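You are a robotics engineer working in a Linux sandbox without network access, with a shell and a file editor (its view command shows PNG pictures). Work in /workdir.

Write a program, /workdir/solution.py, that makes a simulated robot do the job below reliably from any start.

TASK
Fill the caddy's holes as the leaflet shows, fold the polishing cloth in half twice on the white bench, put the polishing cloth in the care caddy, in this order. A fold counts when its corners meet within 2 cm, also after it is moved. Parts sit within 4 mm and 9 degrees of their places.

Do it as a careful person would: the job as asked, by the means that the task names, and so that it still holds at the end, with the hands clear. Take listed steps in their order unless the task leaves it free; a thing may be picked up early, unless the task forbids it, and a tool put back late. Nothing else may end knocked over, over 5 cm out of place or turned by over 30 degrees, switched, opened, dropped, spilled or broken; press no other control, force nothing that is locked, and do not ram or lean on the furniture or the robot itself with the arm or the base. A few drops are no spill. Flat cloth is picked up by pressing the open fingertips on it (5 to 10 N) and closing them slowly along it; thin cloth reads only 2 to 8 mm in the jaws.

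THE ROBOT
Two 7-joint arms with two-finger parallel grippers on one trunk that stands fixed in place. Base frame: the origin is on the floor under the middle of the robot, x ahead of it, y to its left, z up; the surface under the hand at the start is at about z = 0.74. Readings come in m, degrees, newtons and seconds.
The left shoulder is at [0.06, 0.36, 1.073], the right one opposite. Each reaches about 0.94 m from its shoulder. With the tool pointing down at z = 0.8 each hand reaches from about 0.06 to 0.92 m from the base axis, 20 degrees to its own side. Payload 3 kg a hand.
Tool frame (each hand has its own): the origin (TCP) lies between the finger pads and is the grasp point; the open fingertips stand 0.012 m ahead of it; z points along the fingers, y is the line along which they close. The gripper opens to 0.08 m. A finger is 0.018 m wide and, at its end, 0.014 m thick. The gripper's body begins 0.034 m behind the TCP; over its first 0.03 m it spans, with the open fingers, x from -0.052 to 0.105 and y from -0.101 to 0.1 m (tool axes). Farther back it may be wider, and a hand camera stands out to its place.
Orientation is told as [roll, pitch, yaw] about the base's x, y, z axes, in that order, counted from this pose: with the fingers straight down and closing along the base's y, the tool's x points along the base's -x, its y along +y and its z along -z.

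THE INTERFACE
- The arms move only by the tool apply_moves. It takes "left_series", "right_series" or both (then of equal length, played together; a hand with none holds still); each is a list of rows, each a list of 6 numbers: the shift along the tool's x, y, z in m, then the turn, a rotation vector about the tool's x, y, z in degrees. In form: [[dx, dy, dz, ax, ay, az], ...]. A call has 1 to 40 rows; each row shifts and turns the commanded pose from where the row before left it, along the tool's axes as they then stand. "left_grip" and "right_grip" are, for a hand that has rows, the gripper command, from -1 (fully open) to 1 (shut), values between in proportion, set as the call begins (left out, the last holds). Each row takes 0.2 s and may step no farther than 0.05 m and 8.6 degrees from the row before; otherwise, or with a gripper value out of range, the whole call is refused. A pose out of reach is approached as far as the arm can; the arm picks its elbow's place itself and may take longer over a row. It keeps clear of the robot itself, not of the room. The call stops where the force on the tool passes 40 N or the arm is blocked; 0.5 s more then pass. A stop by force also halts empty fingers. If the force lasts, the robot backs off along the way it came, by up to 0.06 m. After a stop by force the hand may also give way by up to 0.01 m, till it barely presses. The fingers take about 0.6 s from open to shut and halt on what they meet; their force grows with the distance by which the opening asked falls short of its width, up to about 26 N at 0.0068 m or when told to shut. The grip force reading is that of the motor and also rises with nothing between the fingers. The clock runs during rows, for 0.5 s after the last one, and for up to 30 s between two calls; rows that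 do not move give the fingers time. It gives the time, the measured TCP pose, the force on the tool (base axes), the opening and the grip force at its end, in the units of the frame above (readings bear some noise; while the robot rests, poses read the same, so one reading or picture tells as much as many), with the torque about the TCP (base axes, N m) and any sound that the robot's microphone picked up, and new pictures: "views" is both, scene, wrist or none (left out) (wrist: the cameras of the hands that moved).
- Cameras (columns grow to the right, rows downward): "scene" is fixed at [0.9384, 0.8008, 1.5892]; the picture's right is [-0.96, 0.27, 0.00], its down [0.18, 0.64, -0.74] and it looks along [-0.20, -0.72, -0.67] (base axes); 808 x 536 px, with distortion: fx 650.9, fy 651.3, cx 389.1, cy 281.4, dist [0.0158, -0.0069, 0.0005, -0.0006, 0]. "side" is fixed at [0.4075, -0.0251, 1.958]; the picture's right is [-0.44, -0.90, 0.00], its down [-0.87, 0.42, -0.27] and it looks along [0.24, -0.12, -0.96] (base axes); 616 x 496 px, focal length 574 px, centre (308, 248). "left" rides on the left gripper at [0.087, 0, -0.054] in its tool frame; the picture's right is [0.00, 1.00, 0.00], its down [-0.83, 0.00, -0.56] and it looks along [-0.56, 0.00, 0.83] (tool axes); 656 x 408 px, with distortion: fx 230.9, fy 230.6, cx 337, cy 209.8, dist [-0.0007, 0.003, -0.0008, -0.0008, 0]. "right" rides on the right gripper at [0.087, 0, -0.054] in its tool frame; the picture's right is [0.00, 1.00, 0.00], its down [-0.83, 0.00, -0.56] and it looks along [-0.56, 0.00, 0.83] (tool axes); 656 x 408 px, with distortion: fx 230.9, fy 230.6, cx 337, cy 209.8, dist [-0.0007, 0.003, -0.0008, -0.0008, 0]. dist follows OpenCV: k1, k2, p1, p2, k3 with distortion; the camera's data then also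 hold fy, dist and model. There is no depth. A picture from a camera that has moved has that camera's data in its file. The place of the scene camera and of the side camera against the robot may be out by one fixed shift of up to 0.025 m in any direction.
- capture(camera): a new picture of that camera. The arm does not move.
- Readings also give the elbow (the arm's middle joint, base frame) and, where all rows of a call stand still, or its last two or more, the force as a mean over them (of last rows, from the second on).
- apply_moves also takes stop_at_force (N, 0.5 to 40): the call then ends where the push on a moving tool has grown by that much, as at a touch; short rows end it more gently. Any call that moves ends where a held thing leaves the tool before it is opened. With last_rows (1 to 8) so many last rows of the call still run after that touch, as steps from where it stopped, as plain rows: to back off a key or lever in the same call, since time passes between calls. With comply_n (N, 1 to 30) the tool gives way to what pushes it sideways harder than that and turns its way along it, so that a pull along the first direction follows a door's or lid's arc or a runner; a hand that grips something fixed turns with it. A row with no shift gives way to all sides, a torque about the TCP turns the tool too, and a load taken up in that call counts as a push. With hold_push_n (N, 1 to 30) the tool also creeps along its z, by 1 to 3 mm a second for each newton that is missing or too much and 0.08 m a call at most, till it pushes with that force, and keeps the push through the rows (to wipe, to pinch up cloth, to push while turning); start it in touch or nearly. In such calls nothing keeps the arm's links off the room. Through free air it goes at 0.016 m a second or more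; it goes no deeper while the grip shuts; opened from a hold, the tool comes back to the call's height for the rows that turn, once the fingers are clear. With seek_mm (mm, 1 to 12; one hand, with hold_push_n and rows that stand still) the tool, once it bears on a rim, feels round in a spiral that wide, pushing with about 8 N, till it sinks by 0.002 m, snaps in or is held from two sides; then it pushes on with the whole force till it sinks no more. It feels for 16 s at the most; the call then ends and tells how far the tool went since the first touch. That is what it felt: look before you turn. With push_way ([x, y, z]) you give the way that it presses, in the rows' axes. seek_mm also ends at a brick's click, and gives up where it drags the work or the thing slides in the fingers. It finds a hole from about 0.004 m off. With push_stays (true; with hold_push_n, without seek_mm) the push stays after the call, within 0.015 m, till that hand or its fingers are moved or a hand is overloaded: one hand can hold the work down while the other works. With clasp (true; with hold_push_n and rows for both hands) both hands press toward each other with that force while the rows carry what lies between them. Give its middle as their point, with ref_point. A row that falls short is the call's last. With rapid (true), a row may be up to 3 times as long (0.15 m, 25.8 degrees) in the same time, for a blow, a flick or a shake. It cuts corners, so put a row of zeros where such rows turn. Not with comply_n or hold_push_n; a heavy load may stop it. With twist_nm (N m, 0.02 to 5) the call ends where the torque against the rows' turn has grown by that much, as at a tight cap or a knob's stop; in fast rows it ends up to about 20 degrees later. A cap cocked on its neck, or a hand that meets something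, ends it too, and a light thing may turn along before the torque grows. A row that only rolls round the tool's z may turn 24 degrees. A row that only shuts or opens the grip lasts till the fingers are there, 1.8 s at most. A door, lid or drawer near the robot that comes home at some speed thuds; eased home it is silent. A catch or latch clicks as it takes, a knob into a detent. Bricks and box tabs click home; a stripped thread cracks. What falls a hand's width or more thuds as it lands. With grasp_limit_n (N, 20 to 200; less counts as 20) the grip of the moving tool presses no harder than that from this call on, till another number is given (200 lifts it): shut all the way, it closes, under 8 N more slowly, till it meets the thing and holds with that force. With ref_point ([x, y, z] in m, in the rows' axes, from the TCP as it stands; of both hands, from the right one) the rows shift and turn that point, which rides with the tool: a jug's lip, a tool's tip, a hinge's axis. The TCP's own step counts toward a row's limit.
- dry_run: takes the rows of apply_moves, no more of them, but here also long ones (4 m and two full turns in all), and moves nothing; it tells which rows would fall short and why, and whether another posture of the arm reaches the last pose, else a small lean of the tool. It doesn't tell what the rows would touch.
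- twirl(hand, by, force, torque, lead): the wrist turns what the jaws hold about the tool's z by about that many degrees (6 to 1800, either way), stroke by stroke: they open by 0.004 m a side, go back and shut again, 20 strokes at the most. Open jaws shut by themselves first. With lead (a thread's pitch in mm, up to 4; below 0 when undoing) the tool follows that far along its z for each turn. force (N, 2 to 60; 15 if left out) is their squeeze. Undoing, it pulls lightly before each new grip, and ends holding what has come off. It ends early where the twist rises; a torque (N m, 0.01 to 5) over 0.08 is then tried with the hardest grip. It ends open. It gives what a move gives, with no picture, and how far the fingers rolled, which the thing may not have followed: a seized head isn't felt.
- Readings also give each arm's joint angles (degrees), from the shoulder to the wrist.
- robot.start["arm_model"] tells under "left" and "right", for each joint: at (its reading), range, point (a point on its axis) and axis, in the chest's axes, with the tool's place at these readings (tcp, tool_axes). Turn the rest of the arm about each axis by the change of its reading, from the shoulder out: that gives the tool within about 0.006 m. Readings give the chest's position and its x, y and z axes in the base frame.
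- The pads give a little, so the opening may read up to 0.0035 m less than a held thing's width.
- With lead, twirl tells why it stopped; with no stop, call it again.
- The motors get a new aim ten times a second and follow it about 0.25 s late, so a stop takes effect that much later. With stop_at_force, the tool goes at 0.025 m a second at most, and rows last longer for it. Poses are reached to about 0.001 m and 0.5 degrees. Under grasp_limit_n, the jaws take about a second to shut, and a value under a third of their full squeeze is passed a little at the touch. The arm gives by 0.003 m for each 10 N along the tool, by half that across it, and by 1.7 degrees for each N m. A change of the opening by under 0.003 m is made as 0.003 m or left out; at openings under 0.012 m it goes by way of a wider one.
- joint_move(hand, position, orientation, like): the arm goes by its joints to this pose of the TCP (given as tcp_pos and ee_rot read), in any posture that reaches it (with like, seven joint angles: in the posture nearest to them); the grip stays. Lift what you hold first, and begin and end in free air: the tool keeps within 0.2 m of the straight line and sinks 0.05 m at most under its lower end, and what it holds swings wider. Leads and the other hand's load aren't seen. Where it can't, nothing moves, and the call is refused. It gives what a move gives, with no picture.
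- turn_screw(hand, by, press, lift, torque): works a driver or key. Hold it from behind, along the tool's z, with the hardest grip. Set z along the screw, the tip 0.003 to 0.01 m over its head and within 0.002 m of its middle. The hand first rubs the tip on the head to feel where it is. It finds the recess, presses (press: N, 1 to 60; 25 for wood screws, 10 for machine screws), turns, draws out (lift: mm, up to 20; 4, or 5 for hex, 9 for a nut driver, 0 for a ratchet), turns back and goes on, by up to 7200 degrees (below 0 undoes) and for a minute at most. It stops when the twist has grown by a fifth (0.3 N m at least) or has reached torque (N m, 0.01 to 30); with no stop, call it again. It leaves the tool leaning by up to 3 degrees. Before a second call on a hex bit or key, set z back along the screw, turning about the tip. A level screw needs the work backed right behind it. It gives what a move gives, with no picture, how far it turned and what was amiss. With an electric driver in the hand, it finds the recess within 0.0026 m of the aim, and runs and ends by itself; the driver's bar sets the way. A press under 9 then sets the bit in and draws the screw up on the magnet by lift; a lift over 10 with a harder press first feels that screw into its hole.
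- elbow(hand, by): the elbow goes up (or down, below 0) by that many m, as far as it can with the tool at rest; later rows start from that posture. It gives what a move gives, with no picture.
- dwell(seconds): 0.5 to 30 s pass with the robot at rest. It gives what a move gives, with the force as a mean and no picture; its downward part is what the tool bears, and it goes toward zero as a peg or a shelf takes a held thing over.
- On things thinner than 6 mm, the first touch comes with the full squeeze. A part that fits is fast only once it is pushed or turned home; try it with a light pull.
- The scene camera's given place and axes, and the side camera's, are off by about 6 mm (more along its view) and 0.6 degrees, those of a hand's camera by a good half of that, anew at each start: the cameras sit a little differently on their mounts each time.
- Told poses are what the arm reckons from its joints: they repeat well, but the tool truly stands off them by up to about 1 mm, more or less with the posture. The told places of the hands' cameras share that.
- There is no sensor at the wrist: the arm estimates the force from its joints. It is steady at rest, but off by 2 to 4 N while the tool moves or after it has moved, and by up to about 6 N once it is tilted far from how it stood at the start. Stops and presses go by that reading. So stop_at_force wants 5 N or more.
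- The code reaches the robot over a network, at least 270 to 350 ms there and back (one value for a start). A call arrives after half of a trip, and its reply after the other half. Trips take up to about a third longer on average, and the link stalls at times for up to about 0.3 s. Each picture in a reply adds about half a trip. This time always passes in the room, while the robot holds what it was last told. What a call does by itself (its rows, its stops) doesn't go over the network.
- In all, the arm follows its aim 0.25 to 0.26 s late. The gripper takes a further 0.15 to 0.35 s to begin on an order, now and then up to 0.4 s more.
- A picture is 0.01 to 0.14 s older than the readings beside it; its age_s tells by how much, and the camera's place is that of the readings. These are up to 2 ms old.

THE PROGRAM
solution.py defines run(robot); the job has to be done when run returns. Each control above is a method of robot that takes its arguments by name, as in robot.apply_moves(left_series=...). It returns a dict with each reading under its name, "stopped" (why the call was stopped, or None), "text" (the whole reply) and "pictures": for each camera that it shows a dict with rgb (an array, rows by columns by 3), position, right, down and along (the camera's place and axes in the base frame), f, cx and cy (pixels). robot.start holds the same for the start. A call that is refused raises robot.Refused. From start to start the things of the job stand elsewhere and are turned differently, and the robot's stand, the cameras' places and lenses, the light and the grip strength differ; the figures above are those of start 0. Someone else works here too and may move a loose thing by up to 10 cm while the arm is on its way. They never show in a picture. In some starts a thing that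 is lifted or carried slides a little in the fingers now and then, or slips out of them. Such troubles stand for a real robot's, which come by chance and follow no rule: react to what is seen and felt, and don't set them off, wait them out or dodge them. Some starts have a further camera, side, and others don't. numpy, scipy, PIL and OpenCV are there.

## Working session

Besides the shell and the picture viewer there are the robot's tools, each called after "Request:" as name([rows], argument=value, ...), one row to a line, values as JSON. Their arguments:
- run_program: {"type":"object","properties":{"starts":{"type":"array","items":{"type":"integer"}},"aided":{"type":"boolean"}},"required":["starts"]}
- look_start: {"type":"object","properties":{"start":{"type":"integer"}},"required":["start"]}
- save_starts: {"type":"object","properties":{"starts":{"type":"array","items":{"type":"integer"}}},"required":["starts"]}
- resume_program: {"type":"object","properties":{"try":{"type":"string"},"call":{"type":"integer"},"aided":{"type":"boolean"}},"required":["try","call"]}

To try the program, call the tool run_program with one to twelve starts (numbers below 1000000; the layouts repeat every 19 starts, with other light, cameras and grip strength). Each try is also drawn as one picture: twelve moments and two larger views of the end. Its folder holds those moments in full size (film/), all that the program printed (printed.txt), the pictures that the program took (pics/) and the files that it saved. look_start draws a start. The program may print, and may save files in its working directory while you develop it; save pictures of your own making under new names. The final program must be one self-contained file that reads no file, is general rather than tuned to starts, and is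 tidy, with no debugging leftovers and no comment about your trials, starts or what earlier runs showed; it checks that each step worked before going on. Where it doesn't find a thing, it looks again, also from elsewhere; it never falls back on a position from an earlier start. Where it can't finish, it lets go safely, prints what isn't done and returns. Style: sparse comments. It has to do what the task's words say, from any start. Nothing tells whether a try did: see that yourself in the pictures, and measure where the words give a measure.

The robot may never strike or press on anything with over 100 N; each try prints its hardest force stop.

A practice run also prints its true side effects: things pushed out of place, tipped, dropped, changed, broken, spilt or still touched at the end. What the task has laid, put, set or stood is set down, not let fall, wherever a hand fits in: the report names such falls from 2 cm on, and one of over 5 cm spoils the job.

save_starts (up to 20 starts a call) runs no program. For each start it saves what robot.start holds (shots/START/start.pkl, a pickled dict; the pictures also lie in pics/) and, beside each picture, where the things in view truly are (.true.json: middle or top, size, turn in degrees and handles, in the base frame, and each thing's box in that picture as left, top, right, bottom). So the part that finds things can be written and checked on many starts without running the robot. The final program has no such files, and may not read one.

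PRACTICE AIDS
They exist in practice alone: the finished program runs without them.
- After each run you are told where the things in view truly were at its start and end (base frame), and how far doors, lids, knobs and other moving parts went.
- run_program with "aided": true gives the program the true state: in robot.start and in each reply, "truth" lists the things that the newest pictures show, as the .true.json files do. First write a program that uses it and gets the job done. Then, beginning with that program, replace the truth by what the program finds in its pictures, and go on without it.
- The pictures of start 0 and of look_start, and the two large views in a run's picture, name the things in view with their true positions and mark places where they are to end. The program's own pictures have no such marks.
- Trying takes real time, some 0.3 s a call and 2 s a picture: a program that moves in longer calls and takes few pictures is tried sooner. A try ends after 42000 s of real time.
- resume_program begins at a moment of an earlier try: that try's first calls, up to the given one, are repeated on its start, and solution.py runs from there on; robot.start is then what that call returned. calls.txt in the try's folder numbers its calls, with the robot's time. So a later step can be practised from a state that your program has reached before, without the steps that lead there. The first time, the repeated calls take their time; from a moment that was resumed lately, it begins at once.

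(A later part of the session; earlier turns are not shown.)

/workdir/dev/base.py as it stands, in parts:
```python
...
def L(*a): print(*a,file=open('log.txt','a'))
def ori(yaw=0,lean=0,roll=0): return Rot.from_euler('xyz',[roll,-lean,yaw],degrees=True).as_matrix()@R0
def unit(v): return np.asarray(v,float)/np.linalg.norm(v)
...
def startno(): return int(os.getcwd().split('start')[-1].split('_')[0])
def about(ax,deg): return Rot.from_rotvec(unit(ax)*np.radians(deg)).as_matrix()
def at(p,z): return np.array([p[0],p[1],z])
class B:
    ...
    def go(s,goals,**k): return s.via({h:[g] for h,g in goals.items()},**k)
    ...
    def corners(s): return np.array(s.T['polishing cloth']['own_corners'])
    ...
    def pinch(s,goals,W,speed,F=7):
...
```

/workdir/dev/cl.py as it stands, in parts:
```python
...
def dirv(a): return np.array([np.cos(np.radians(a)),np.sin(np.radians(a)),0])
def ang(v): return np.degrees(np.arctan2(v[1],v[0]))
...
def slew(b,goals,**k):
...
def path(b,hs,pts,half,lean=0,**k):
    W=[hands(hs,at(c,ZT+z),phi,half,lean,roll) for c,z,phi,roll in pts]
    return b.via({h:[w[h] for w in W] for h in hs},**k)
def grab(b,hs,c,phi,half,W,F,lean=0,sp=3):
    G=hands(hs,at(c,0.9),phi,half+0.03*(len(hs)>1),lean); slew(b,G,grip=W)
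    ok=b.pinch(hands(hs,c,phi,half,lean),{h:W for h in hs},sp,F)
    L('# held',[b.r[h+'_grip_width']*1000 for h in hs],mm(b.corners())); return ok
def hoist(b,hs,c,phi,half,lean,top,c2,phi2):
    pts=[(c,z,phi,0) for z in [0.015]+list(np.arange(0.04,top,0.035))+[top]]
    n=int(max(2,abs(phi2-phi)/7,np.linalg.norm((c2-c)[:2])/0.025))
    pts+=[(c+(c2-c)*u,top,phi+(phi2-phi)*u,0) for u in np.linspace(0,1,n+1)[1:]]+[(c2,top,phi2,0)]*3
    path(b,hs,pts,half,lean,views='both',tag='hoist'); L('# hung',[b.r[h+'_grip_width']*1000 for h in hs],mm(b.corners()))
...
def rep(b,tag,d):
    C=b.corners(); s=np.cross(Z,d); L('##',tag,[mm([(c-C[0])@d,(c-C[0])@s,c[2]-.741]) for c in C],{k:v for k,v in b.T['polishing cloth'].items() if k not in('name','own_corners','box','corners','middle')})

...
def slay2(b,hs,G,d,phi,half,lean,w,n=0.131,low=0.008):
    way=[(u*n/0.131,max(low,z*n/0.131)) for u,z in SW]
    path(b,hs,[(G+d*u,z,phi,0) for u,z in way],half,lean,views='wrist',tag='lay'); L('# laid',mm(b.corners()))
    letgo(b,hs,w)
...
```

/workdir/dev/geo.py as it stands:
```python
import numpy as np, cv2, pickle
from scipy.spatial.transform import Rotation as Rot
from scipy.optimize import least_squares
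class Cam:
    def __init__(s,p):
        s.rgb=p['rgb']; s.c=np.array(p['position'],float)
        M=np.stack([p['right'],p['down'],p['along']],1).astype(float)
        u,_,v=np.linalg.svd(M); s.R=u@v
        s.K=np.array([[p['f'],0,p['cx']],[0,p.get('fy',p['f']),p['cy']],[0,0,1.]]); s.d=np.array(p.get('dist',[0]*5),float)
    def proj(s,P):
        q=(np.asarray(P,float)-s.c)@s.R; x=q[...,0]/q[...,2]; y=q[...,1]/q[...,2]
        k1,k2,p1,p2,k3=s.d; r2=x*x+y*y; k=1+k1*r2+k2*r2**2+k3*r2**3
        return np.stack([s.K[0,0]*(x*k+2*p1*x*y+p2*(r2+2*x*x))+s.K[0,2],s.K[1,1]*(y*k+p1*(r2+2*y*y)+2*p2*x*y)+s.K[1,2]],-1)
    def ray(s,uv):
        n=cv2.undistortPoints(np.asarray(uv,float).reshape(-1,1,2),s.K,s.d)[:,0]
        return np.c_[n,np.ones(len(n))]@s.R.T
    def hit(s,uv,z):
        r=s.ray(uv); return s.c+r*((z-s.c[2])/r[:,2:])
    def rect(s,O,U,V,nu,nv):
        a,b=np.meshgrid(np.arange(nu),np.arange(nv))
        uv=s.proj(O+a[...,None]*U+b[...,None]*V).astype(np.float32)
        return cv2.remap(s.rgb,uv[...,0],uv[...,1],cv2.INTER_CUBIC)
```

View /workdir/v/a.png

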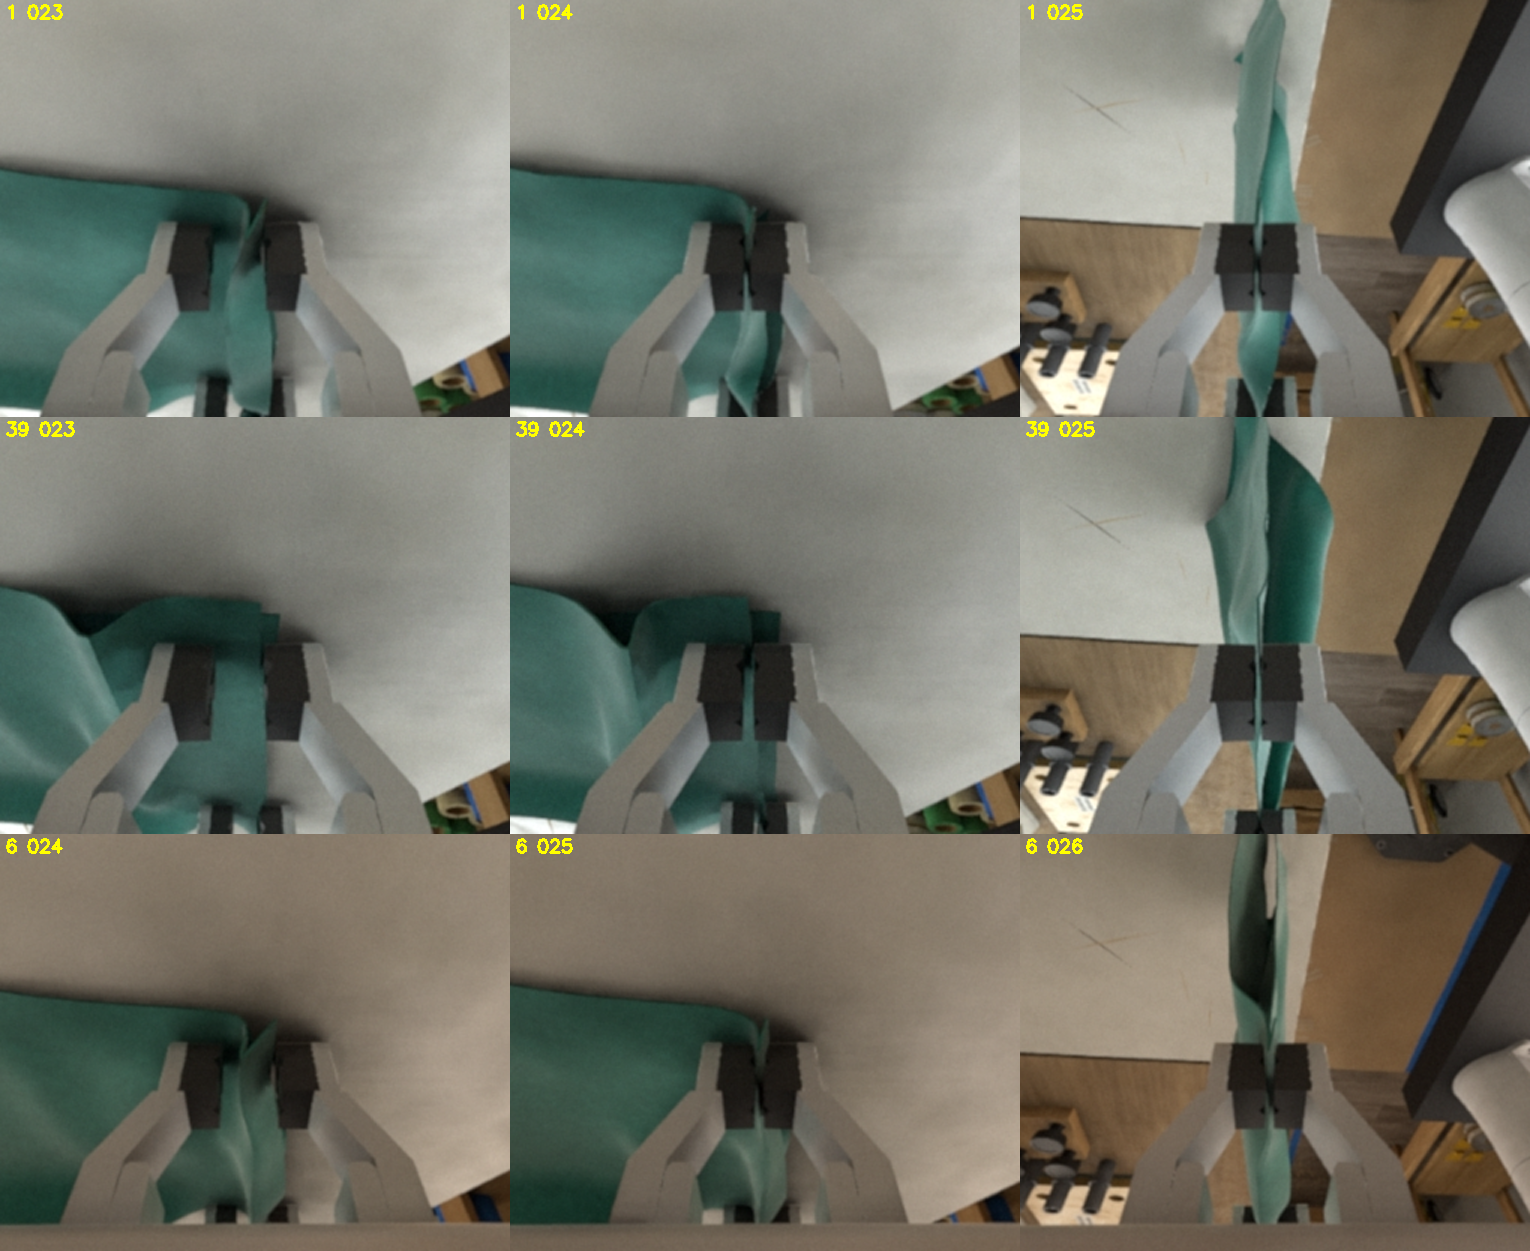

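```bash
cd /workdir; cat > dev/wave.py <<'E'
import sys,pickle,json,numpy as np,cv2
sys.path.insert(0,'dev')
from geo import Cam
np.set_printoptions(precision=1,suppress=True,linewidth=200)
for s in (1,6,13,3,9):
    S=pickle.load(open(f'shots/{s}/start.pkl','rb'))
    import glob
    T=json.load(open(glob.glob(f'shots/{s}/pics/*scene*.true.json')[0]))
    T=T if isinstance(T,list) else T['things']
    C=np.array([t for t in T if t['name']=='polishing cloth'][0]['own_corners'])
    cam=Cam(S['pictures']['scene']); c=C.mean(0)
    im=cam.rect(c-np.array([.25,.25,0]),np.array([.0005,0,0]),np.array([0,.0005,0]),1000,1000).astype(float)
    g=(im[...,1]-im[...,0])/(im.sum(2)+1); th=np.median(g[450:550,450:550])*0.5
    m=(cv2.GaussianBlur(g,(0,0),2)>th).astype(np.uint8)
    ct=max(cv2.findContours(m,cv2.RETR_EXTERNAL,cv2.CHAIN_APPROX_NONE)[0],key=cv2.contourArea)[:,0]*0.0005+c[:2]-.25
    K=[ct[np.argmax(ct@(q-c)[:2])] for q in C]
    print(s,[round(np.linalg.norm(C[i]-C[(i+1)%4])*1000) for i in range(4)],[round(np.linalg.norm(C[i]-C[(i+2)%4])*1000) for i in range(2)], (C[0]-c)[:2]*1000,(C[1]-c)[:2]*1000)
    for i in range(4):
        a,b=K[i],K[(i+1)%4]; e=(b-a)/np.linalg.norm(b-a); n=np.array([e[1],-e[0]]); n*=np.sign(n@(a-c[:2]))
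        u=(ct-a)@e/np.linalg.norm(b-a); v=(ct-a)@n
        print('  ',i,np.array([np.median(v[(abs(u-k)<.02)&(abs(v)<.02)])*1000 for k in np.arange(.05,1,.075)]))
E
python3 dev/wave.py
```

```text
1 [302, 304, 301, 303] [432, 424] [-136.3  167.8] [-165.3 -133.2]
   0 [-0.2 -4.1 -7.3 -9.6 -9.7 -8.4 -7.  -6.7 -6.6 -7.2 -6.3 -2.8  0.2]
   1 [ 1.6  1.8  1.5  3.3  5.1  8.1  9.2  9.  12.7  5.2  3.7  2.7  2.4]
   2 [-4.1 -4.6 -4.1 -2.6  0.4  4.   6.3  6.6  4.5  3.   1.6  1.4  1.7]
   3 [ 0.2 -2.  -3.8 -4.8 -5.1 -3.2 -2.7 -2.7 -2.9 -3.6 -3.7 -2.  -0. ]
6 [302, 304, 301, 303] [432, 424] [-159.2  146.2] [-144.2 -155.8]
   0 [ -0.8  -4.5  -8.5 -10.8 -10.5  -9.   -7.7  -7.   -6.8  -7.9  -6.6  -3.1  -0.2]
   1 [ 0.6 -0.8 -0.7  0.2  3.   5.4  7.1  7.4  6.   3.8  2.2  1.3  1.4]
   2 [-0.  -0.3 -0.2  0.5  3.6  7.2  9.3  8.4  6.1  4.   1.7  2.2  0.9]
   3 [-1.  -4.1 -6.4 -7.2 -6.7 -4.8 -3.5 -3.  -3.4 -3.9 -3.7 -1.9  0.2]
13 [302, 304, 302, 303] [432, 424] [-121.7  178.5] [-175.7 -118.5]
   0 [ 0.2 -3.  -7.2 -8.8 -9.  -7.9 -6.5 -6.5 -6.  -6.7 -5.3 -2.1  0.4]
   1 [ -0.1  -2.7  -5.2  -6.3  -6.6  -6.3  -8.8   nan -19.2   nan   nan -11.2   8.5]
   2 [  2.6   nan   nan -19.3 -16.1 -11.3  -5.6  -1.9  -0.8  -2.1  -1.8  -0.7   1.7]
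   3 [-0.5 -2.7 -3.4 -5.3 -5.8 -3.5 -3.1 -3.  -3.4 -4.5 -3.7 -3.2 -0.9]
3 [302, 303, 302, 303] [433, 423] [-139.5  165.5] [-162.5 -135.5]
   0 [-8.2 -4.2 -6.7 -9.1 -9.3 -8.  -6.4 -6.9 -7.1 -6.9 -5.3 -2.4  0.7]
   1 [ 2.   1.3  0.9 -0.5 -1.1 -0.9 -0.8 -0.9 -0.1  1.1  1.7  2.3  1.6]
   2 [-0.5  3.  11.6 14.7 13.4 11.9  9.8 -9.2 -7.7 -3.1 -1.1  1.6  2.2]
   3 [  0.2  -0.4  -0.5  -0.9   4.4  -2.6 -10.3   nan   nan   nan   nan -18.5  -0. ]
9 [303, 303, 303, 303] [433, 424] [-171.   132.5] [-130.  -167.5]
   0 [ -1.   -4.6  -8.3 -10.4 -10.3  -9.1  -7.9  -7.6  -8.5  -7.7  -5.9  -2.3   0.2]
   1 [ 0.8 -1.4 -0.9  0.4  2.9  5.2  6.9  6.6  5.4  3.1  1.7  0.9  0.9]
   2 [ 1.   0.9 -0.1  1.4  3.5  6.6  8.7  8.6  6.8  3.6  3.1  1.8  2.4]
   3 [-0.5 -3.8 -6.4 -7.2 -6.3 -4.9 -3.5 -3.  -3.4 -3.9 -3.6 -2.1  0.2]
numpy/_core/fromnumeric.py:3860: RuntimeWarning: Mean of empty slice.
  return _methods._mean(a, axis=axis, dtype=dtype,
numpy/_core/_methods.py:144: RuntimeWarning: invalid value encountered in scalar divide
  ret = ret.dtype.type(ret / rcount)
```

```bash
cd /workdir
cat > dev/lay.py <<'E'
import json,glob,numpy as np
def truth(s):
    o={}
    for f in sorted(glob.glob(f'/workdir/shots/{s}/pics/*.true.json')):
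        T=json.load(open(f)); T=T if isinstance(T,list) else T['things']
        for t in T: o[t['name']+('T' if 'top' in t else '')]=t
    return o
if __name__=='__main__':
  print({k:{a:b for a,b in v.items() if a!='box'} for k,v in truth(1).items() if k in('marker holder','care caddy','white benchT')}, list(truth(1)))
  for s in range(19):
    T=truth(s); P=lambda n:np.array(T[n].get('middle',T[n].get('top')))
    ymax=max(P(n)[1] for n in T if any(k in n for k in('bottle','crayon','brush','touch')))
    lf=[n for n in T if 'leaf' in n][0]
    print(s,'x0 %.2f by %.2f'%(P('white benchT')[0]-.33,P('white benchT')[1]),'cloth',P('polishing cloth')[:2].round(2),'holder',P('marker holder')[:2].round(2),round(T['marker holder'].get('turn',0)),'caddy',P('care caddy')[:2].round(2),round(T['care caddy'].get('turn',0)),'leaf',P(lf)[:2].round(2),round(T[lf].get('turn',0)),'partsy %.2f'%ymax)
E
python3 dev/lay.py
```

```text
{'care caddy': {'name': 'care caddy', 'centre': [0.578, -0.296, 0.758], 'size': [0.26, 0.27, 0.036], 'yaw': -93.0, 'tilt': 0, 'foot_top_z': [0.74, 0.776]}, 'white benchT': {'name': 'white bench', 'top': [0.71, -0.015, 0.74], 'size': [0.9, 0.66], 'yaw': -90.0}, 'marker holder': {'name': 'marker holder', 'centre': [0.604, -0.096, 0.75], 'size': [0.036, 0.164, 0.02], 'yaw': -78.0, 'tilt': 0, 'foot_top_z': [0.74, 0.76]}} ['care caddy', 'polish bottle', 'oil bottle', 'yellow wax crayon', 'touch-up marker', 'red wax crayon', 'stencil brush', 'polishing cloth', 'white benchT', 'care caddyT', 'marker holder', 'care kit leaflet']Traceback (most recent call last):
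  File "/workdir/dev/lay.py", line 12, in <module>
    ymax=max(P(n)[1] for n in T if any(k in n for k in('bottle','crayon','brush','touch')))
  File "/workdir/dev/lay.py", line 12, in <genexpr>
    ymax=max(P(n)[1] for n in T if any(k in n for k in('bottle','crayon','brush','touch')))
             ~~~~^^^
IndexError: too many indices for array: array is 0-dimensional, but 1 were indexed
```

```bash
cd /workdir; sed -i "s/T\[n\].get('middle',T\[n\].get('top'))/T[n].get('centre',T[n].get('top'))/; s/get('turn',0)/get('yaw',0)/g; /^  print({k/d" dev/lay.py; python3 dev/lay.py
```

```text
Traceback (most recent call last):
  File "/workdir/dev/lay.py", line 12, in <module>
    lf=[n for n in T if 'leaf' in n][0]
       ~~~~~~~~~~~~~~~~~~~~~~~~~~~~~^^^
IndexError: list index out of range
```

```bash
cd /workdir; python3 - <<'E'
import sys; sys.path.insert(0,'dev')
from lay import *
for s in range(19):
    T=truth(s)
    def P(n):
        if n not in T: return '-'
        t=T[n]; c=t.get('centre',t.get('top')); return '(%.2f %.2f %d)'%(c[0],c[1],t.get('yaw',0))
    ymax=max(T[n]['centre'][1] for n in T if any(k in n for k in('bottle','crayon','brush','touch')))
    t=T['white benchT']['top']
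    print(s,'x0 %.2f by %.2f'%(t[0]-.33,t[1]),'cl',P('polishing cloth'),'ho',P('marker holder'),'ca',P('care caddy'),'lf',P('care kit leaflet'),'py %.2f'%ymax)
E
```

```text
0 x0 0.48 by -0.01 cl (0.68 0.17 0) ho (0.57 -0.07 -99) ca (0.64 -0.28 -7) lf - py -0.03
1 x0 0.38 by -0.01 cl (0.61 0.21 0) ho (0.60 -0.10 -78) ca (0.58 -0.30 -93) lf (0.93 -0.02 -94) py -0.02
2 x0 0.38 by -0.01 cl (0.58 0.20 0) ho (0.50 -0.06 -85) ca (0.57 -0.26 -89) lf (0.90 0.03 -94) py -0.00
3 x0 0.43 by 0.04 cl (0.63 0.25 0) ho (0.59 -0.06 -78) ca (0.67 -0.27 -90) lf (0.95 -0.00 -91) py 0.03
4 x0 0.48 by -0.12 cl (0.68 0.07 0) ho (0.61 -0.20 -100) ca (0.67 -0.41 -79) lf - py -0.12
5 x0 0.48 by -0.01 cl (0.68 0.15 0) ho (0.57 -0.07 -104) ca (0.62 -0.28 -90) lf - py 0.02
6 x0 0.43 by -0.12 cl (0.63 0.09 0) ho (0.52 -0.17 -100) ca (0.62 -0.39 -177) lf - py -0.14
7 x0 0.48 by -0.07 cl (0.69 0.12 0) ho (0.60 -0.16 -96) ca (0.66 -0.37 84) lf - py -0.07
8 x0 0.43 by 0.09 cl (0.65 0.28 0) ho (0.59 0.01 -86) ca (0.61 -0.18 -104) lf - py 0.16
9 x0 0.43 by -0.07 cl (0.63 0.17 0) ho (0.54 -0.12 -106) ca (0.60 -0.37 4) lf - py -0.03
10 x0 0.38 by -0.07 cl (0.58 0.10 0) ho (0.46 -0.12 -108) ca (0.53 -0.33 -84) lf - py -0.09
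11 x0 0.38 by -0.01 cl (0.58 0.15 0) ho (0.47 -0.07 -91) ca (0.60 -0.30 61) lf (0.92 -0.08 -90) py 0.03
12 x0 0.33 by -0.07 cl (0.50 0.10 0) ho (0.46 -0.14 -86) ca (0.47 -0.32 -92) lf (0.86 -0.18 -80) py -0.07
13 x0 0.48 by 0.04 cl (0.67 0.25 0) ho (0.64 -0.04 -99) ca (0.63 -0.24 -93) lf - py 0.02
14 x0 0.48 by -0.01 cl (0.68 0.15 0) ho (0.57 -0.07 -80) ca (0.64 -0.26 -95) lf - py 0.02
15 x0 0.38 by 0.09 cl (0.58 0.25 0) ho (0.57 -0.02 -94) ca (0.54 -0.20 -91) lf - py 0.07
16 x0 0.53 by 0.09 cl (0.73 0.25 0) ho (0.62 0.02 -75) ca (0.69 -0.20 99) lf - py 0.08
17 x0 0.38 by 0.04 cl (0.58 0.24 0) ho (0.54 0.02 -93) ca (0.55 -0.25 -171) lf (0.91 0.06 -92) py 0.02
18 x0 0.53 by -0.12 cl (0.75 0.09 0) ho (0.64 -0.16 -91) ca (0.74 -0.35 -176) lf - py -0.11
```

```bash
cd /workdir; cat > dev/e11.py <<'E'
def hands(hs,c,phi,half,lean=0,roll=0):
    s=dirv(phi); o={}
    for h in hs:
        out=s if h=='left' else -s; ln=lean[h] if isinstance(lean,dict) else lean
        o[h]=(c+out*half,about(s,roll)@about(np.cross(Z,out),ln)@ori(phi-180 if h=='left' else phi))
    return o
def fold1(b,bias=0.0035,W=0.04,p1=22):
    C=b.corners(); x0=b.T['white benchT']['top'][0]-0.33; yc=C[:,1].mean()+0.03
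    d=unit(at(C[3]+C[2]-C[0]-C[1],0)); phi=ang(d)+90; d1=dirv(p1-90); cs=np.array([x0+0.195,yc,0]); G=cs-d1*0.072
    c=C.mean(0)-d*bias
    if not grab(b,H,c,phi,0.131,W,7): return
    hoist(b,H,c,phi,0.131,0,0.16,G-d1*0.02,p1); slay2(b,H,G,d1,p1,0.131,0,0.05,0.151-W/2)
    rep(b,'fold1',d1); return x0,yc
VAR={0:dict(io=-6,l=8,W=.04,ic=13,T=.045),1:dict(io=-6,l=8,W=.06,ic=13,T=.06),2:dict(io=-6,l=15,W=.04,ic=13,T=.045),3:dict(io=-2,l=4,W=.04,ic=13,T=.06),4:dict(io=-10,l=12,W=.05,ic=13,T=.035),5:dict(io=-6,l=8,W=.04,ic=22,T=.078)}
def run(robot):
    b=B(robot); k=startno()//19%6; V=VAR[k]; L(V)
    x0,yc=fold1(b)
    C=b.corners(); m=at(C.mean(0),0); e=unit(at(C[0]+C[3]-C[1]-C[2],0)); o=np.cross(Z,e); p2=ang(o)
    lean={'left':V['l'],'right':5}
    pl=m+o*(V['io']/1000+0.012*np.sin(np.radians(V['l']))); pr=m-o*(0.147-V['ic']/1000); c=(pl+pr)/2+e*0.003; half=np.linalg.norm(pl-pr)/2
    if not grab(b,H,c,p2,half,V['W'],7,lean): return
    p3=100; d=dirv(p3+90); cs=np.array([x0+0.13,yc-0.02,0]); G=cs-d*0.072
    hoist(b,H,c,p2,half,lean,0.16,G-d*0.02,p3); rep(b,'hung',d)
    slay2(b,H,G,d,p3,half,lean,0.05,0.151-V['W']/2); rep(b,'fold2',d)
    C=b.corners()
    if max(np.linalg.norm(a-c) for a in C for c in C)>0.045: return
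    b.go({'left':(np.array([0.5,0.55,1.0]),ori(-45))})
    s=dirv(p3); K=at(C.mean(0),0)+d*0.146-s*0.075; T=V['T']
    c=K+d*(0.008-T/2)
    slew(b,{'right':(at(c,0.88),ori(p3))},grip=T,views='wrist')
    b.pinch({'right':(c,ori(p3))},{'right':T},3,6); L('# held',[b.r['right_grip_width']*1000])
    n=0.146-(T-0.008)/2
    hoist(b,['right'],c,p3,0,0,n+0.04,c-d*n,p3); rep(b,'hung',d)
    slay2(b,['right'],c-d*(n-0.01),d,p3,0,0,0.06,n); rep(b,'moved',d)
E
cat dev/base.py dev/cl.py dev/e11.py > solution.py; python3 -c "import solution"
```

```text
(no output)
```

Request:
run_program(starts=[1,20,39,58,77,96,6,25,44,63,82,101], aided=true)

```text
start 1: the program ran to its end; ended at 57 s after 24 calls; force stops 0; side effects: none; picture: runs/013_start1/film.png
truly, at the start (base frame, m): care caddy middle [0.578, -0.296, 0.758], turned -93.0 degrees; polish bottle middle [0.764, -0.227, 0.798], turned 81.0 degrees; oil bottle middle [0.773, -0.066, 0.791], turned -161.0 degrees; yellow wax crayon middle [0.415, -0.097, 0.776], turned 7.0 degrees; touch-up marker middle [0.584, -0.1, 0.794], turned -78.0 degrees; red wax crayon middle [0.666, -0.023, 0.776], turned 59.0 degrees; stencil brush middle [0.666, -0.082, 0.797], turned -78.0 degrees; polishing cloth middle [0.609, 0.206, 0.74], its own corners [[0.468, 0.377, 0.741], [0.439, 0.076, 0.741], [0.741, 0.042, 0.741], [0.769, 0.342, 0.741]], 100% lying open; white bench top [0.71, -0.015, 0.74], turned -90.0 degrees; care caddy top [0.548, -0.294, 0.746], turned -93.0 degrees; marker holder middle [0.604, -0.096, 0.75], turned -78.0 degrees; care kit leaflet middle [0.934, -0.02, 0.873], turned -94.0 degrees
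truly, at the end (base frame, m): care caddy middle [0.578, -0.296, 0.758], turned -93.0 degrees; polish bottle middle [0.764, -0.227, 0.798], turned 81.0 degrees; oil bottle middle [0.773, -0.066, 0.791], turned -161.0 degrees; yellow wax crayon middle [0.415, -0.097, 0.776], turned 7.0 degrees; touch-up marker middle [0.584, -0.1, 0.794], turned -78.0 degrees; red wax crayon middle [0.666, -0.023, 0.776], turned 59.0 degrees; stencil brush middle [0.666, -0.082, 0.797], turned -78.0 degrees; polishing cloth middle [0.526, 0.188, 0.749], its own corners [[0.557, 0.304, 0.741], [0.549, 0.308, 0.741], [0.524, 0.132, 0.741], [0.638, 0.192, 0.741]], 34% lying open; white bench top [0.71, -0.015, 0.74], turned -90.0 degrees; care caddy top [0.548, -0.294, 0.746], turned -93.0 degrees; marker holder middle [0.604, -0.096, 0.75], turned -78.0 degrees

start 20: the program ran to its end; ended at 57 s after 24 calls; force stops 0; side effects: none; picture: runs/013_start20/film.png
truly, at the start (base frame, m): care caddy middle [0.578, -0.296, 0.758], turned -93.0 degrees; polish bottle middle [0.764, -0.227, 0.798], turned 81.0 degrees; oil bottle middle [0.773, -0.066, 0.791], turned -161.0 degrees; yellow wax crayon middle [0.415, -0.097, 0.776], turned 7.0 degrees; touch-up marker middle [0.584, -0.1, 0.794], turned -78.0 degrees; red wax crayon middle [0.666, -0.023, 0.776], turned 59.0 degrees; stencil brush middle [0.666, -0.082, 0.797], turned -78.0 degrees; polishing cloth middle [0.609, 0.206, 0.74], its own corners [[0.468, 0.377, 0.741], [0.439, 0.076, 0.741], [0.741, 0.042, 0.741], [0.769, 0.342, 0.741]], 100% lying open; white bench top [0.71, -0.015, 0.74], turned -90.0 degrees; care caddy top [0.548, -0.294, 0.746], turned -93.0 degrees; marker holder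 middle [0.604, -0.096, 0.75], turned -78.0 degrees
truly, at the end (base frame, m): care caddy middle [0.578, -0.296, 0.758], turned -93.0 degrees; polish bottle middle [0.764, -0.227, 0.798], turned 81.0 degrees; oil bottle middle [0.773, -0.066, 0.791], turned -161.0 degrees; yellow wax crayon middle [0.415, -0.097, 0.776], turned 7.0 degrees; touch-up marker middle [0.584, -0.1, 0.794], turned -78.0 degrees; red wax crayon middle [0.666, -0.023, 0.776], turned 59.0 degrees; stencil brush middle [0.666, -0.082, 0.797], turned -78.0 degrees; polishing cloth middle [0.5, 0.211, 0.744], its own corners [[0.556, 0.31, 0.741], [0.556, 0.288, 0.741], [0.58, 0.264, 0.741], [0.556, 0.298, 0.741]], 28% lying open; white bench top [0.71, -0.015, 0.74], turned -90.0 degrees; care caddy top [0.548, -0.294, 0.746], turned -93.0 degrees; marker holder middle [0.604, -0.096, 0.75], turned -78.0 degrees

start 39: the program ran to its end; ended at 61 s after 24 calls; force stops 0; side effects: none; picture: runs/013_start39/film.png
truly, at the start (base frame, m): care caddy middle [0.578, -0.296, 0.758], turned -93.0 degrees; polish bottle middle [0.764, -0.227, 0.798], turned 81.0 degrees; oil bottle middle [0.773, -0.066, 0.791], turned -161.0 degrees; yellow wax crayon middle [0.415, -0.097, 0.776], turned 7.0 degrees; touch-up marker middle [0.584, -0.1, 0.794], turned -78.0 degrees; red wax crayon middle [0.666, -0.023, 0.776], turned 59.0 degrees; stencil brush middle [0.666, -0.082, 0.797], turned -78.0 degrees; polishing cloth middle [0.609, 0.206, 0.74], its own corners [[0.468, 0.377, 0.741], [0.439, 0.076, 0.741], [0.741, 0.042, 0.741], [0.769, 0.342, 0.741]], 100% lying open; white bench top [0.71, -0.015, 0.74], turned -90.0 degrees; care caddy top [0.548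, -0.294, 0.746], turned -93.0 degrees; marker holder middle [0.604, -0.096, 0.75], turned -78.0 degrees; care kit leaflet middle [0.934, -0.02, 0.873], turned -94.0 degrees
truly, at the end (base frame, m): care caddy middle [0.578, -0.296, 0.758], turned -93.0 degrees; polish bottle middle [0.764, -0.227, 0.798], turned 81.0 degrees; oil bottle middle [0.773, -0.066, 0.791], turned -161.0 degrees; yellow wax crayon middle [0.415, -0.097, 0.776], turned 7.0 degrees; touch-up marker middle [0.584, -0.1, 0.794], turned -78.0 degrees; red wax crayon middle [0.666, -0.023, 0.776], turned 59.0 degrees; stencil brush middle [0.666, -0.082, 0.797], turned -78.0 degrees; polishing cloth middle [0.514, 0.2, 0.749], its own corners [[0.559, 0.306, 0.742], [0.55, 0.308, 0.741], [0.532, 0.208, 0.741], [0.619, 0.19, 0.741]], 31% lying open; white bench top [0.71, -0.015, 0.74], turned -90.0 degrees; care caddy top [0.548, -0.294, 0.746], turned -93.0 degrees; marker holder middle [0.604, -0.096, 0.75], turned -78.0 degrees

start 58: the program ran to its end; ended at 66 s after 24 calls; force stops 0; side effects: none; picture: runs/013_start58/film.png
truly, at the start (base frame, m): care caddy middle [0.578, -0.296, 0.758], turned -93.0 degrees; polish bottle middle [0.764, -0.227, 0.798], turned 81.0 degrees; oil bottle middle [0.773, -0.066, 0.791], turned -161.0 degrees; yellow wax crayon middle [0.415, -0.097, 0.776], turned 7.0 degrees; touch-up marker middle [0.584, -0.1, 0.794], turned -78.0 degrees; red wax crayon middle [0.666, -0.023, 0.776], turned 59.0 degrees; stencil brush middle [0.666, -0.082, 0.797], turned -78.0 degrees; polishing cloth middle [0.609, 0.206, 0.74], its own corners [[0.468, 0.377, 0.741], [0.439, 0.076, 0.741], [0.741, 0.042, 0.741], [0.769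, 0.342, 0.741]], 100% lying open; white bench top [0.71, -0.015, 0.74], turned -90.0 degrees; care caddy top [0.548, -0.294, 0.746], turned -93.0 degrees; marker holder middle [0.604, -0.096, 0.75], turned -78.0 degrees
truly, at the end (base frame, m): care caddy middle [0.578, -0.296, 0.758], turned -93.0 degrees; polish bottle middle [0.764, -0.227, 0.798], turned 81.0 degrees; oil bottle middle [0.773, -0.066, 0.791], turned -161.0 degrees; yellow wax crayon middle [0.415, -0.097, 0.776], turned 7.0 degrees; touch-up marker middle [0.584, -0.1, 0.794], turned -78.0 degrees; red wax crayon middle [0.666, -0.023, 0.776], turned 59.0 degrees; stencil brush middle [0.666, -0.082, 0.797], turned -78.0 degrees; polishing cloth middle [0.526, 0.262, 0.749], its own corners [[0.441, 0.388, 0.741], [0.545, 0.315, 0.741], [0.406, 0.222, 0.741], [0.683, 0.335, 0.743]], 43% lying open; white bench top [0.71, -0.015, 0.74], turned -90.0 degrees; care caddy top [0.548, -0.294, 0.746], turned -93.0 degrees; marker holder middle [0.604, -0.096, 0.75], turned -78.0 degrees

start 77: the program ran to its end; ended at 91 s after 37 calls; force stops 0; side effects: none; picture: runs/013_start77/film.png
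truly, at the start (base frame, m): care caddy middle [0.578, -0.296, 0.758], turned -93.0 degrees; polish bottle middle [0.764, -0.227, 0.798], turned 81.0 degrees; oil bottle middle [0.773, -0.066, 0.791], turned -161.0 degrees; yellow wax crayon middle [0.415, -0.097, 0.776], turned 7.0 degrees; touch-up marker middle [0.584, -0.1, 0.794], turned -78.0 degrees; red wax crayon middle [0.666, -0.023, 0.776], turned 59.0 degrees; stencil brush middle [0.666, -0.082, 0.797], turned -78.0 degrees; polishing cloth middle [0.609, 0.206, 0.74], its own corners [[0.468, 0.377, 0.741], [0.439, 0.076, 0.741], [0.741, 0.042, 0.741], [0.769, 0.342, 0.741]], 100% lying open; white bench top [0.71, -0.015, 0.74], turned -90.0 degrees; care caddy top [0.548, -0.294, 0.746], turned -93.0 degrees; marker holder middle [0.604, -0.096, 0.75], turned -78.0 degrees; care kit leaflet middle [0.934, -0.02, 0.873], turned -94.0 degrees
truly, at the end (base frame, m): care caddy middle [0.578, -0.296, 0.758], turned -93.0 degrees; polish bottle middle [0.764, -0.227, 0.798], turned 81.0 degrees; oil bottle middle [0.773, -0.066, 0.791], turned -161.0 degrees; yellow wax crayon middle [0.415, -0.097, 0.776], turned 7.0 degrees; touch-up marker middle [0.584, -0.1, 0.794], turned -78.0 degrees; red wax crayon middle [0.666, -0.023, 0.776], turned 59.0 degrees; stencil brush middle [0.666, -0.082, 0.797], turned -78.0 degrees; polishing cloth middle [0.496, 0.189, 0.756], its own corners [[0.561, 0.289, 0.741], [0.529, 0.252, 0.741], [0.501, 0.181, 0.741], [0.573, 0.18, 0.741]], 27% lying open; white bench top [0.71, -0.015, 0.74], turned -90.0 degrees; care caddy top [0.548, -0.294, 0.746], turned -93.0 degrees; leg foot middle [0.75, 0.62, 0.773], turned -90.0 degrees; leg foot middle [0.75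, 0.71, 0.773], turned -90.0 degrees; leg tube middle [0.7, 0.792, 0.784], turned -90.0 degrees; marker holder middle [0.604, -0.096, 0.75], turned -78.0 degrees; foot holder middle [0.795, 0.665, 0.751], turned -90.0 degrees; leg foot middle [0.84, 0.62, 0.773], turned -90.0 degrees

start 96: the program ran to its end; ended at 51 s after 19 calls; force stops 0; side effects: care cloth is still touched; picture: runs/013_start96/film.png
truly, at the start (base frame, m): care caddy middle [0.578, -0.295, 0.758], turned -93.0 degrees; polish bottle middle [0.764, -0.227, 0.798], turned 81.0 degrees; oil bottle middle [0.773, -0.065, 0.791], turned -161.0 degrees; yellow wax crayon middle [0.415, -0.097, 0.776], turned 7.0 degrees; touch-up marker middle [0.584, -0.1, 0.794], turned -78.0 degrees; red wax crayon middle [0.666, -0.023, 0.776], turned 59.0 degrees; stencil brush middle [0.666, -0.082, 0.797], turned -78.0 degrees; polishing cloth middle [0.609, 0.206, 0.74], its own corners [[0.468, 0.377, 0.741], [0.439, 0.077, 0.741], [0.741, 0.042, 0.741], [0.769, 0.342, 0.741]], 100% lying open; white bench top [0.71, -0.015, 0.74], turned -90.0 degrees; care caddy top [0.548, -0.294, 0.746], turned -93.0 degrees; marker holder middle [0.604, -0.096, 0.75], turned -78.0 degrees; care kit leaflet middle [0.934, -0.019, 0.873], turned -94.0 degrees
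truly, at the end (base frame, m): care caddy middle [0.578, -0.295, 0.758], turned -93.0 degrees; polish bottle middle [0.764, -0.227, 0.798], turned 81.0 degrees; oil bottle middle [0.773, -0.065, 0.791], turned -161.0 degrees; yellow wax crayon middle [0.415, -0.097, 0.776], turned 7.0 degrees; touch-up marker middle [0.584, -0.1, 0.794], turned -78.0 degrees; red wax crayon middle [0.666, -0.023, 0.776], turned 59.0 degrees; stencil brush middle [0.666, -0.082, 0.797], turned -78.0 degrees; polishing cloth middle [0.582, 0.228, 0.742], its own corners [[0.677, 0.358, 0.741], [0.434, 0.251, 0.741], [0.423, 0.224, 0.741], [0.684, 0.344, 0.741]], 49% lying open; white bench top [0.71, -0.015, 0.74], turned -90.0 degrees; care caddy top [0.548, -0.294, 0.746], turned -93.0 degrees; marker holder middle [0.604, -0.096, 0.75], turned -78.0 degrees; care kit leaflet middle [0.934, -0.019, 0.873], turned -94.0 degrees; leg foot middle [0.75, 0.62, 0.773], turned -90.0 degrees; leg foot middle [0.84, 0.62, 0.773], turned -90.0 degrees; foot holder middle [0.795, 0.665, 0.751], turned -90.0 degrees

start 6: the program ran to its end; ended at 48 s after 19 calls; force stops 0; side effects: care cloth is still touched; picture: runs/013_start6/film.png
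truly, at the start (base frame, m): care caddy middle [0.621, -0.385, 0.758], turned -177.0 degrees; polish bottle middle [0.683, -0.169, 0.798], turned 58.0 degrees; oil bottle middle [0.779, -0.141, 0.791], turned 28.0 degrees; yellow wax crayon middle [0.446, -0.258, 0.776], turned -115.0 degrees; touch-up marker middle [0.495, -0.168, 0.794], turned -100.0 degrees; red wax crayon middle [0.795, -0.281, 0.776], turned 128.0 degrees; stencil brush middle [0.578, -0.182, 0.797], turned -100.0 degrees; polishing cloth middle [0.634, 0.094, 0.74], its own corners [[0.47, 0.243, 0.741], [0.485, -0.059, 0.741], [0.789, -0.049, 0.741], [0.773, 0.252, 0.741]], 100% lying open; white bench top [0.76, -0.115, 0.74], turned -90.0 degrees; care caddy top [0.62, -0.356, 0.746], turned -177.0 degrees; marker holder middle [0.516, -0.171, 0.75], turned -100.0 degrees
truly, at the end (base frame, m): care caddy middle [0.621, -0.385, 0.758], turned -177.0 degrees; polish bottle middle [0.683, -0.169, 0.798], turned 58.0 degrees; oil bottle middle [0.779, -0.141, 0.791], turned 28.0 degrees; yellow wax crayon middle [0.446, -0.258, 0.776], turned -115.0 degrees; touch-up marker middle [0.495, -0.168, 0.794], turned -100.0 degrees; red wax crayon middle [0.795, -0.281, 0.776], turned 128.0 degrees; stencil brush middle [0.578, -0.182, 0.797], turned -100.0 degrees; polishing cloth middle [0.626, 0.118, 0.742], its own corners [[0.728, 0.243, 0.741], [0.48, 0.149, 0.742], [0.475, 0.141, 0.741], [0.725, 0.233, 0.741]], 49% lying open; white bench top [0.76, -0.115, 0.74], turned -90.0 degrees; care caddy top [0.62, -0.356, 0.746], turned -177.0 degrees; marker holder middle [0.516, -0.171, 0.75], turned -100.0 degrees; care kit leaflet middle [0.968, -0.104, 0.873], turned -94.0 degrees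; leg foot middle [0.8, 0.52, 0.773], turned -90.0 degrees

start 25: the program ran to its end; ended at 94 s after 37 calls; force stops 0; side effects: none; picture: runs/013_start25/film.png
truly, at the start (base frame, m): care caddy middle [0.621, -0.385, 0.758], turned -177.0 degrees; polish bottle middle [0.683, -0.169, 0.798], turned 58.0 degrees; oil bottle middle [0.779, -0.141, 0.791], turned 28.0 degrees; yellow wax crayon middle [0.446, -0.258, 0.776], turned -115.0 degrees; touch-up marker middle [0.495, -0.168, 0.794], turned -100.0 degrees; red wax crayon middle [0.795, -0.281, 0.776], turned 128.0 degrees; stencil brush middle [0.578, -0.182, 0.797], turned -100.0 degrees; polishing cloth middle [0.634, 0.094, 0.74], its own corners [[0.47, 0.243, 0.741], [0.485, -0.059, 0.741], [0.789, -0.049, 0.741], [0.773, 0.252, 0.741]], 100% lying open; white bench top [0.76, -0.115, 0.74], turned -90.0 degrees; care caddy top [0.62, -0.356, 0.746], turned -177.0 degrees; marker holder middle [0.516, -0.171, 0.75], turned -100.0 degrees; care kit leaflet middle [0.968, -0.104, 0.873], turned -94.0 degrees
truly, at the end (base frame, m): care caddy middle [0.621, -0.385, 0.758], turned -177.0 degrees; polish bottle middle [0.683, -0.169, 0.798], turned 58.0 degrees; oil bottle middle [0.779, -0.141, 0.791], turned 28.0 degrees; yellow wax crayon middle [0.446, -0.258, 0.776], turned -115.0 degrees; touch-up marker middle [0.495, -0.168, 0.794], turned -100.0 degrees; red wax crayon middle [0.795, -0.281, 0.776], turned 128.0 degrees; stencil brush middle [0.578, -0.182, 0.797], turned -100.0 degrees; polishing cloth middle [0.512, 0.095, 0.745], its own corners [[0.563, 0.188, 0.741], [0.571, 0.173, 0.741], [0.593, 0.16, 0.741], [0.565, 0.174, 0.741]], 28%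 lying open; white bench top [0.76, -0.115, 0.74], turned -90.0 degrees; care caddy top [0.62, -0.356, 0.746], turned -177.0 degrees; marker holder middle [0.516, -0.171, 0.75], turned -100.0 degrees; leg tube middle [0.75, 0.692, 0.784], turned -90.0 degrees; leg foot middle [0.8, 0.52, 0.773], turned -90.0 degrees; leg foot middle [0.8, 0.61, 0.773], turned -90.0 degrees; leg tube middle [0.82, 0.692, 0.784], turned -90.0 degrees; foot holder middle [0.845, 0.565, 0.751], turned -90.0 degrees

start 44: the program ran to its end; ended at 48 s after 19 calls; force stops 0; side effects: care cloth is still touched; picture: runs/013_start44/film.png
truly, at the start (base frame, m): care caddy middle [0.621, -0.385, 0.758], turned -177.0 degrees; polish bottle middle [0.683, -0.168, 0.798], turned 58.0 degrees; oil bottle middle [0.779, -0.141, 0.791], turned 28.0 degrees; yellow wax crayon middle [0.446, -0.258, 0.776], turned -115.0 degrees; touch-up marker middle [0.495, -0.168, 0.794], turned -100.0 degrees; red wax crayon middle [0.795, -0.281, 0.776], turned 128.0 degrees; stencil brush middle [0.578, -0.182, 0.797], turned -100.0 degrees; polishing cloth middle [0.634, 0.094, 0.74], its own corners [[0.47, 0.243, 0.741], [0.485, -0.059, 0.741], [0.789, -0.049, 0.741], [0.773, 0.252, 0.741]], 100% lying open; white bench top [0.76, -0.115, 0.74], turned -90.0 degrees; care caddy top [0.62, -0.356, 0.746], turned -177.0 degrees; marker holder middle [0.516, -0.171, 0.75], turned -100.0 degrees
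truly, at the end (base frame, m): care caddy middle [0.621, -0.385, 0.758], turned -177.0 degrees; polish bottle middle [0.683, -0.168, 0.798], turned 58.0 degrees; oil bottle middle [0.779, -0.141, 0.791], turned 28.0 degrees; yellow wax crayon middle [0.446, -0.258, 0.776], turned -115.0 degrees; touch-up marker middle [0.495, -0.168, 0.794], turned -100.0 degrees; red wax crayon middle [0.795, -0.281, 0.776], turned 128.0 degrees; stencil brush middle [0.578, -0.182, 0.797], turned -100.0 degrees; polishing cloth middle [0.634, 0.119, 0.742], its own corners [[0.725, 0.251, 0.741], [0.482, 0.131, 0.742], [0.481, 0.127, 0.741], [0.72, 0.241, 0.741]], 49% lying open; white bench top [0.76, -0.115, 0.74], turned -90.0 degrees; care caddy top [0.62, -0.356, 0.746], turned -177.0 degrees; marker holder middle [0.516, -0.171, 0.75], turned -100.0 degrees; care kit leaflet middle [0.968, -0.104, 0.873], turned -94.0 degrees; leg foot middle [0.8, 0.52, 0.773], turned -90.0 degrees; leg foot middle [0.89, 0.52, 0.773], turned -90.0 degrees

start 63: the program ran to its end; ended at 50 s after 19 calls; force stops 0; side effects: care cloth is still touched; picture: runs/013_start63/film.png
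truly, at the start (base frame, m): care caddy middle [0.621, -0.385, 0.758], turned -177.0 degrees; polish bottle middle [0.683, -0.168, 0.798], turned 58.0 degrees; oil bottle middle [0.779, -0.141, 0.791], turned 28.0 degrees; yellow wax crayon middle [0.446, -0.258, 0.776], turned -115.0 degrees; touch-up marker middle [0.495, -0.168, 0.794], turned -100.0 degrees; red wax crayon middle [0.795, -0.281, 0.776], turned 128.0 degrees; stencil brush middle [0.578, -0.182, 0.797], turned -100.0 degrees; polishing cloth middle [0.634, 0.094, 0.74], its own corners [[0.47, 0.243, 0.741], [0.485, -0.059, 0.741], [0.789, -0.049, 0.741], [0.773, 0.252, 0.741]], 100% lying open; white bench top [0.76, -0.115, 0.74], turned -90.0 degrees; care caddy top [0.62, -0.356, 0.746], turned -177.0 degrees; marker holder middle [0.516, -0.171, 0.75], turned -100.0 degrees
truly, at the end (base frame, m): care caddy middle [0.621, -0.385, 0.758], turned -177.0 degrees; polish bottle middle [0.683, -0.168, 0.798], turned 58.0 degrees; oil bottle middle [0.779, -0.141, 0.791], turned 28.0 degrees; yellow wax crayon middle [0.446, -0.258, 0.776], turned -115.0 degrees; touch-up marker middle [0.495, -0.168, 0.794], turned -100.0 degrees; red wax crayon middle [0.795, -0.281, 0.776], turned 128.0 degrees; stencil brush middle [0.578, -0.182, 0.797], turned -100.0 degrees; polishing cloth middle [0.632, 0.104, 0.742], its own corners [[0.707, 0.246, 0.741], [0.482, 0.113, 0.741], [0.477, 0.078, 0.741], [0.714, 0.232, 0.741]], 50% lying open; white bench top [0.76, -0.115, 0.74], turned -90.0 degrees; care caddy top [0.62, -0.356, 0.746], turned -177.0 degrees; marker holder middle [0.516, -0.171, 0.75], turned -100.0 degrees; care kit leaflet middle [0.968, -0.104, 0.873], turned -94.0 degrees

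start 82: the program ran to its end; ended at 60 s after 24 calls; force stops 0; side effects: none; picture: runs/013_start82/film.png
truly, at the start (base frame, m): care caddy middle [0.621, -0.385, 0.758], turned -177.0 degrees; polish bottle middle [0.683, -0.169, 0.798], turned 58.0 degrees; oil bottle middle [0.779, -0.141, 0.791], turned 28.0 degrees; yellow wax crayon middle [0.446, -0.258, 0.776], turned -115.0 degrees; touch-up marker middle [0.495, -0.168, 0.794], turned -100.0 degrees; red wax crayon middle [0.795, -0.281, 0.776], turned 128.0 degrees; stencil brush middle [0.578, -0.182, 0.797], turned -100.0 degrees; polishing cloth middle [0.634, 0.094, 0.74], its own corners [[0.47, 0.243, 0.741], [0.485, -0.059, 0.741], [0.789, -0.049, 0.741], [0.773, 0.252, 0.741]], 100% lying open; white bench top [0.76, -0.115, 0.74], turned -90.0 degrees; care caddy top [0.62, -0.356, 0.746], turned -177.0 degrees; marker holder middle [0.516, -0.171, 0.75], turned -100.0 degrees
truly, at the end (base frame, m): care caddy middle [0.621, -0.385, 0.758], turned -177.0 degrees; polish bottle middle [0.683, -0.169, 0.798], turned 58.0 degrees; oil bottle middle [0.779, -0.141, 0.791], turned 28.0 degrees; yellow wax crayon middle [0.446, -0.258, 0.776], turned -115.0 degrees; touch-up marker middle [0.495, -0.168, 0.794], turned -100.0 degrees; red wax crayon middle [0.795, -0.281, 0.776], turned 128.0 degrees; stencil brush middle [0.578, -0.182, 0.797], turned -100.0 degrees; polishing cloth middle [0.563, 0.102, 0.746], its own corners [[0.606, 0.205, 0.741], [0.579, 0.212, 0.741], [0.608, 0.134, 0.741], [0.645, 0.145, 0.741]], 30% lying open; white bench top [0.76, -0.115, 0.74], turned -90.0 degrees; care caddy top [0.62, -0.356, 0.746], turned -177.0 degrees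; marker holder middle [0.516, -0.171, 0.75], turned -100.0 degrees

start 101: the program ran to its end; ended at 57 s after 24 calls; force stops 0; side effects: none; picture: runs/013_start101/film.png
truly, at the start (base frame, m): care caddy middle [0.621, -0.385, 0.758], turned -177.0 degrees; polish bottle middle [0.683, -0.168, 0.798], turned 58.0 degrees; oil bottle middle [0.779, -0.141, 0.791], turned 28.0 degrees; yellow wax crayon middle [0.446, -0.258, 0.776], turned -115.0 degrees; touch-up marker middle [0.495, -0.168, 0.794], turned -100.0 degrees; red wax crayon middle [0.795, -0.281, 0.776], turned 128.0 degrees; stencil brush middle [0.578, -0.182, 0.797], turned -100.0 degrees; polishing cloth middle [0.634, 0.094, 0.74], its own corners [[0.47, 0.243, 0.741], [0.485, -0.059, 0.741], [0.789, -0.049, 0.741], [0.773, 0.252, 0.741]], 100% lying open; white bench top [0.76, -0.115, 0.74], turned -90.0 degrees; care caddy top [0.62, -0.356, 0.746], turned -177.0 degrees; marker holder middle [0.516, -0.171, 0.75], turned -100.0 degrees
truly, at the end (base frame, m): care caddy middle [0.621, -0.385, 0.758], turned -177.0 degrees; polish bottle middle [0.683, -0.168, 0.798], turned 58.0 degrees; oil bottle middle [0.779, -0.141, 0.791], turned 28.0 degrees; yellow wax crayon middle [0.446, -0.258, 0.776], turned -115.0 degrees; touch-up marker middle [0.495, -0.168, 0.794], turned -100.0 degrees; red wax crayon middle [0.795, -0.281, 0.776], turned 128.0 degrees; stencil brush middle [0.578, -0.182, 0.797], turned -100.0 degrees; polishing cloth middle [0.569, 0.071, 0.75], its own corners [[0.604, 0.202, 0.741], [0.581, 0.19, 0.741], [0.598, 0.004, 0.741], [0.688, 0.004, 0.741]], 33% lying open; white bench top [0.76, -0.115, 0.74], turned -90.0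 degrees; care caddy top [0.62, -0.356, 0.746], turned -177.0 degrees; marker holder middle [0.516, -0.171, 0.75], turned -100.0 degrees
```

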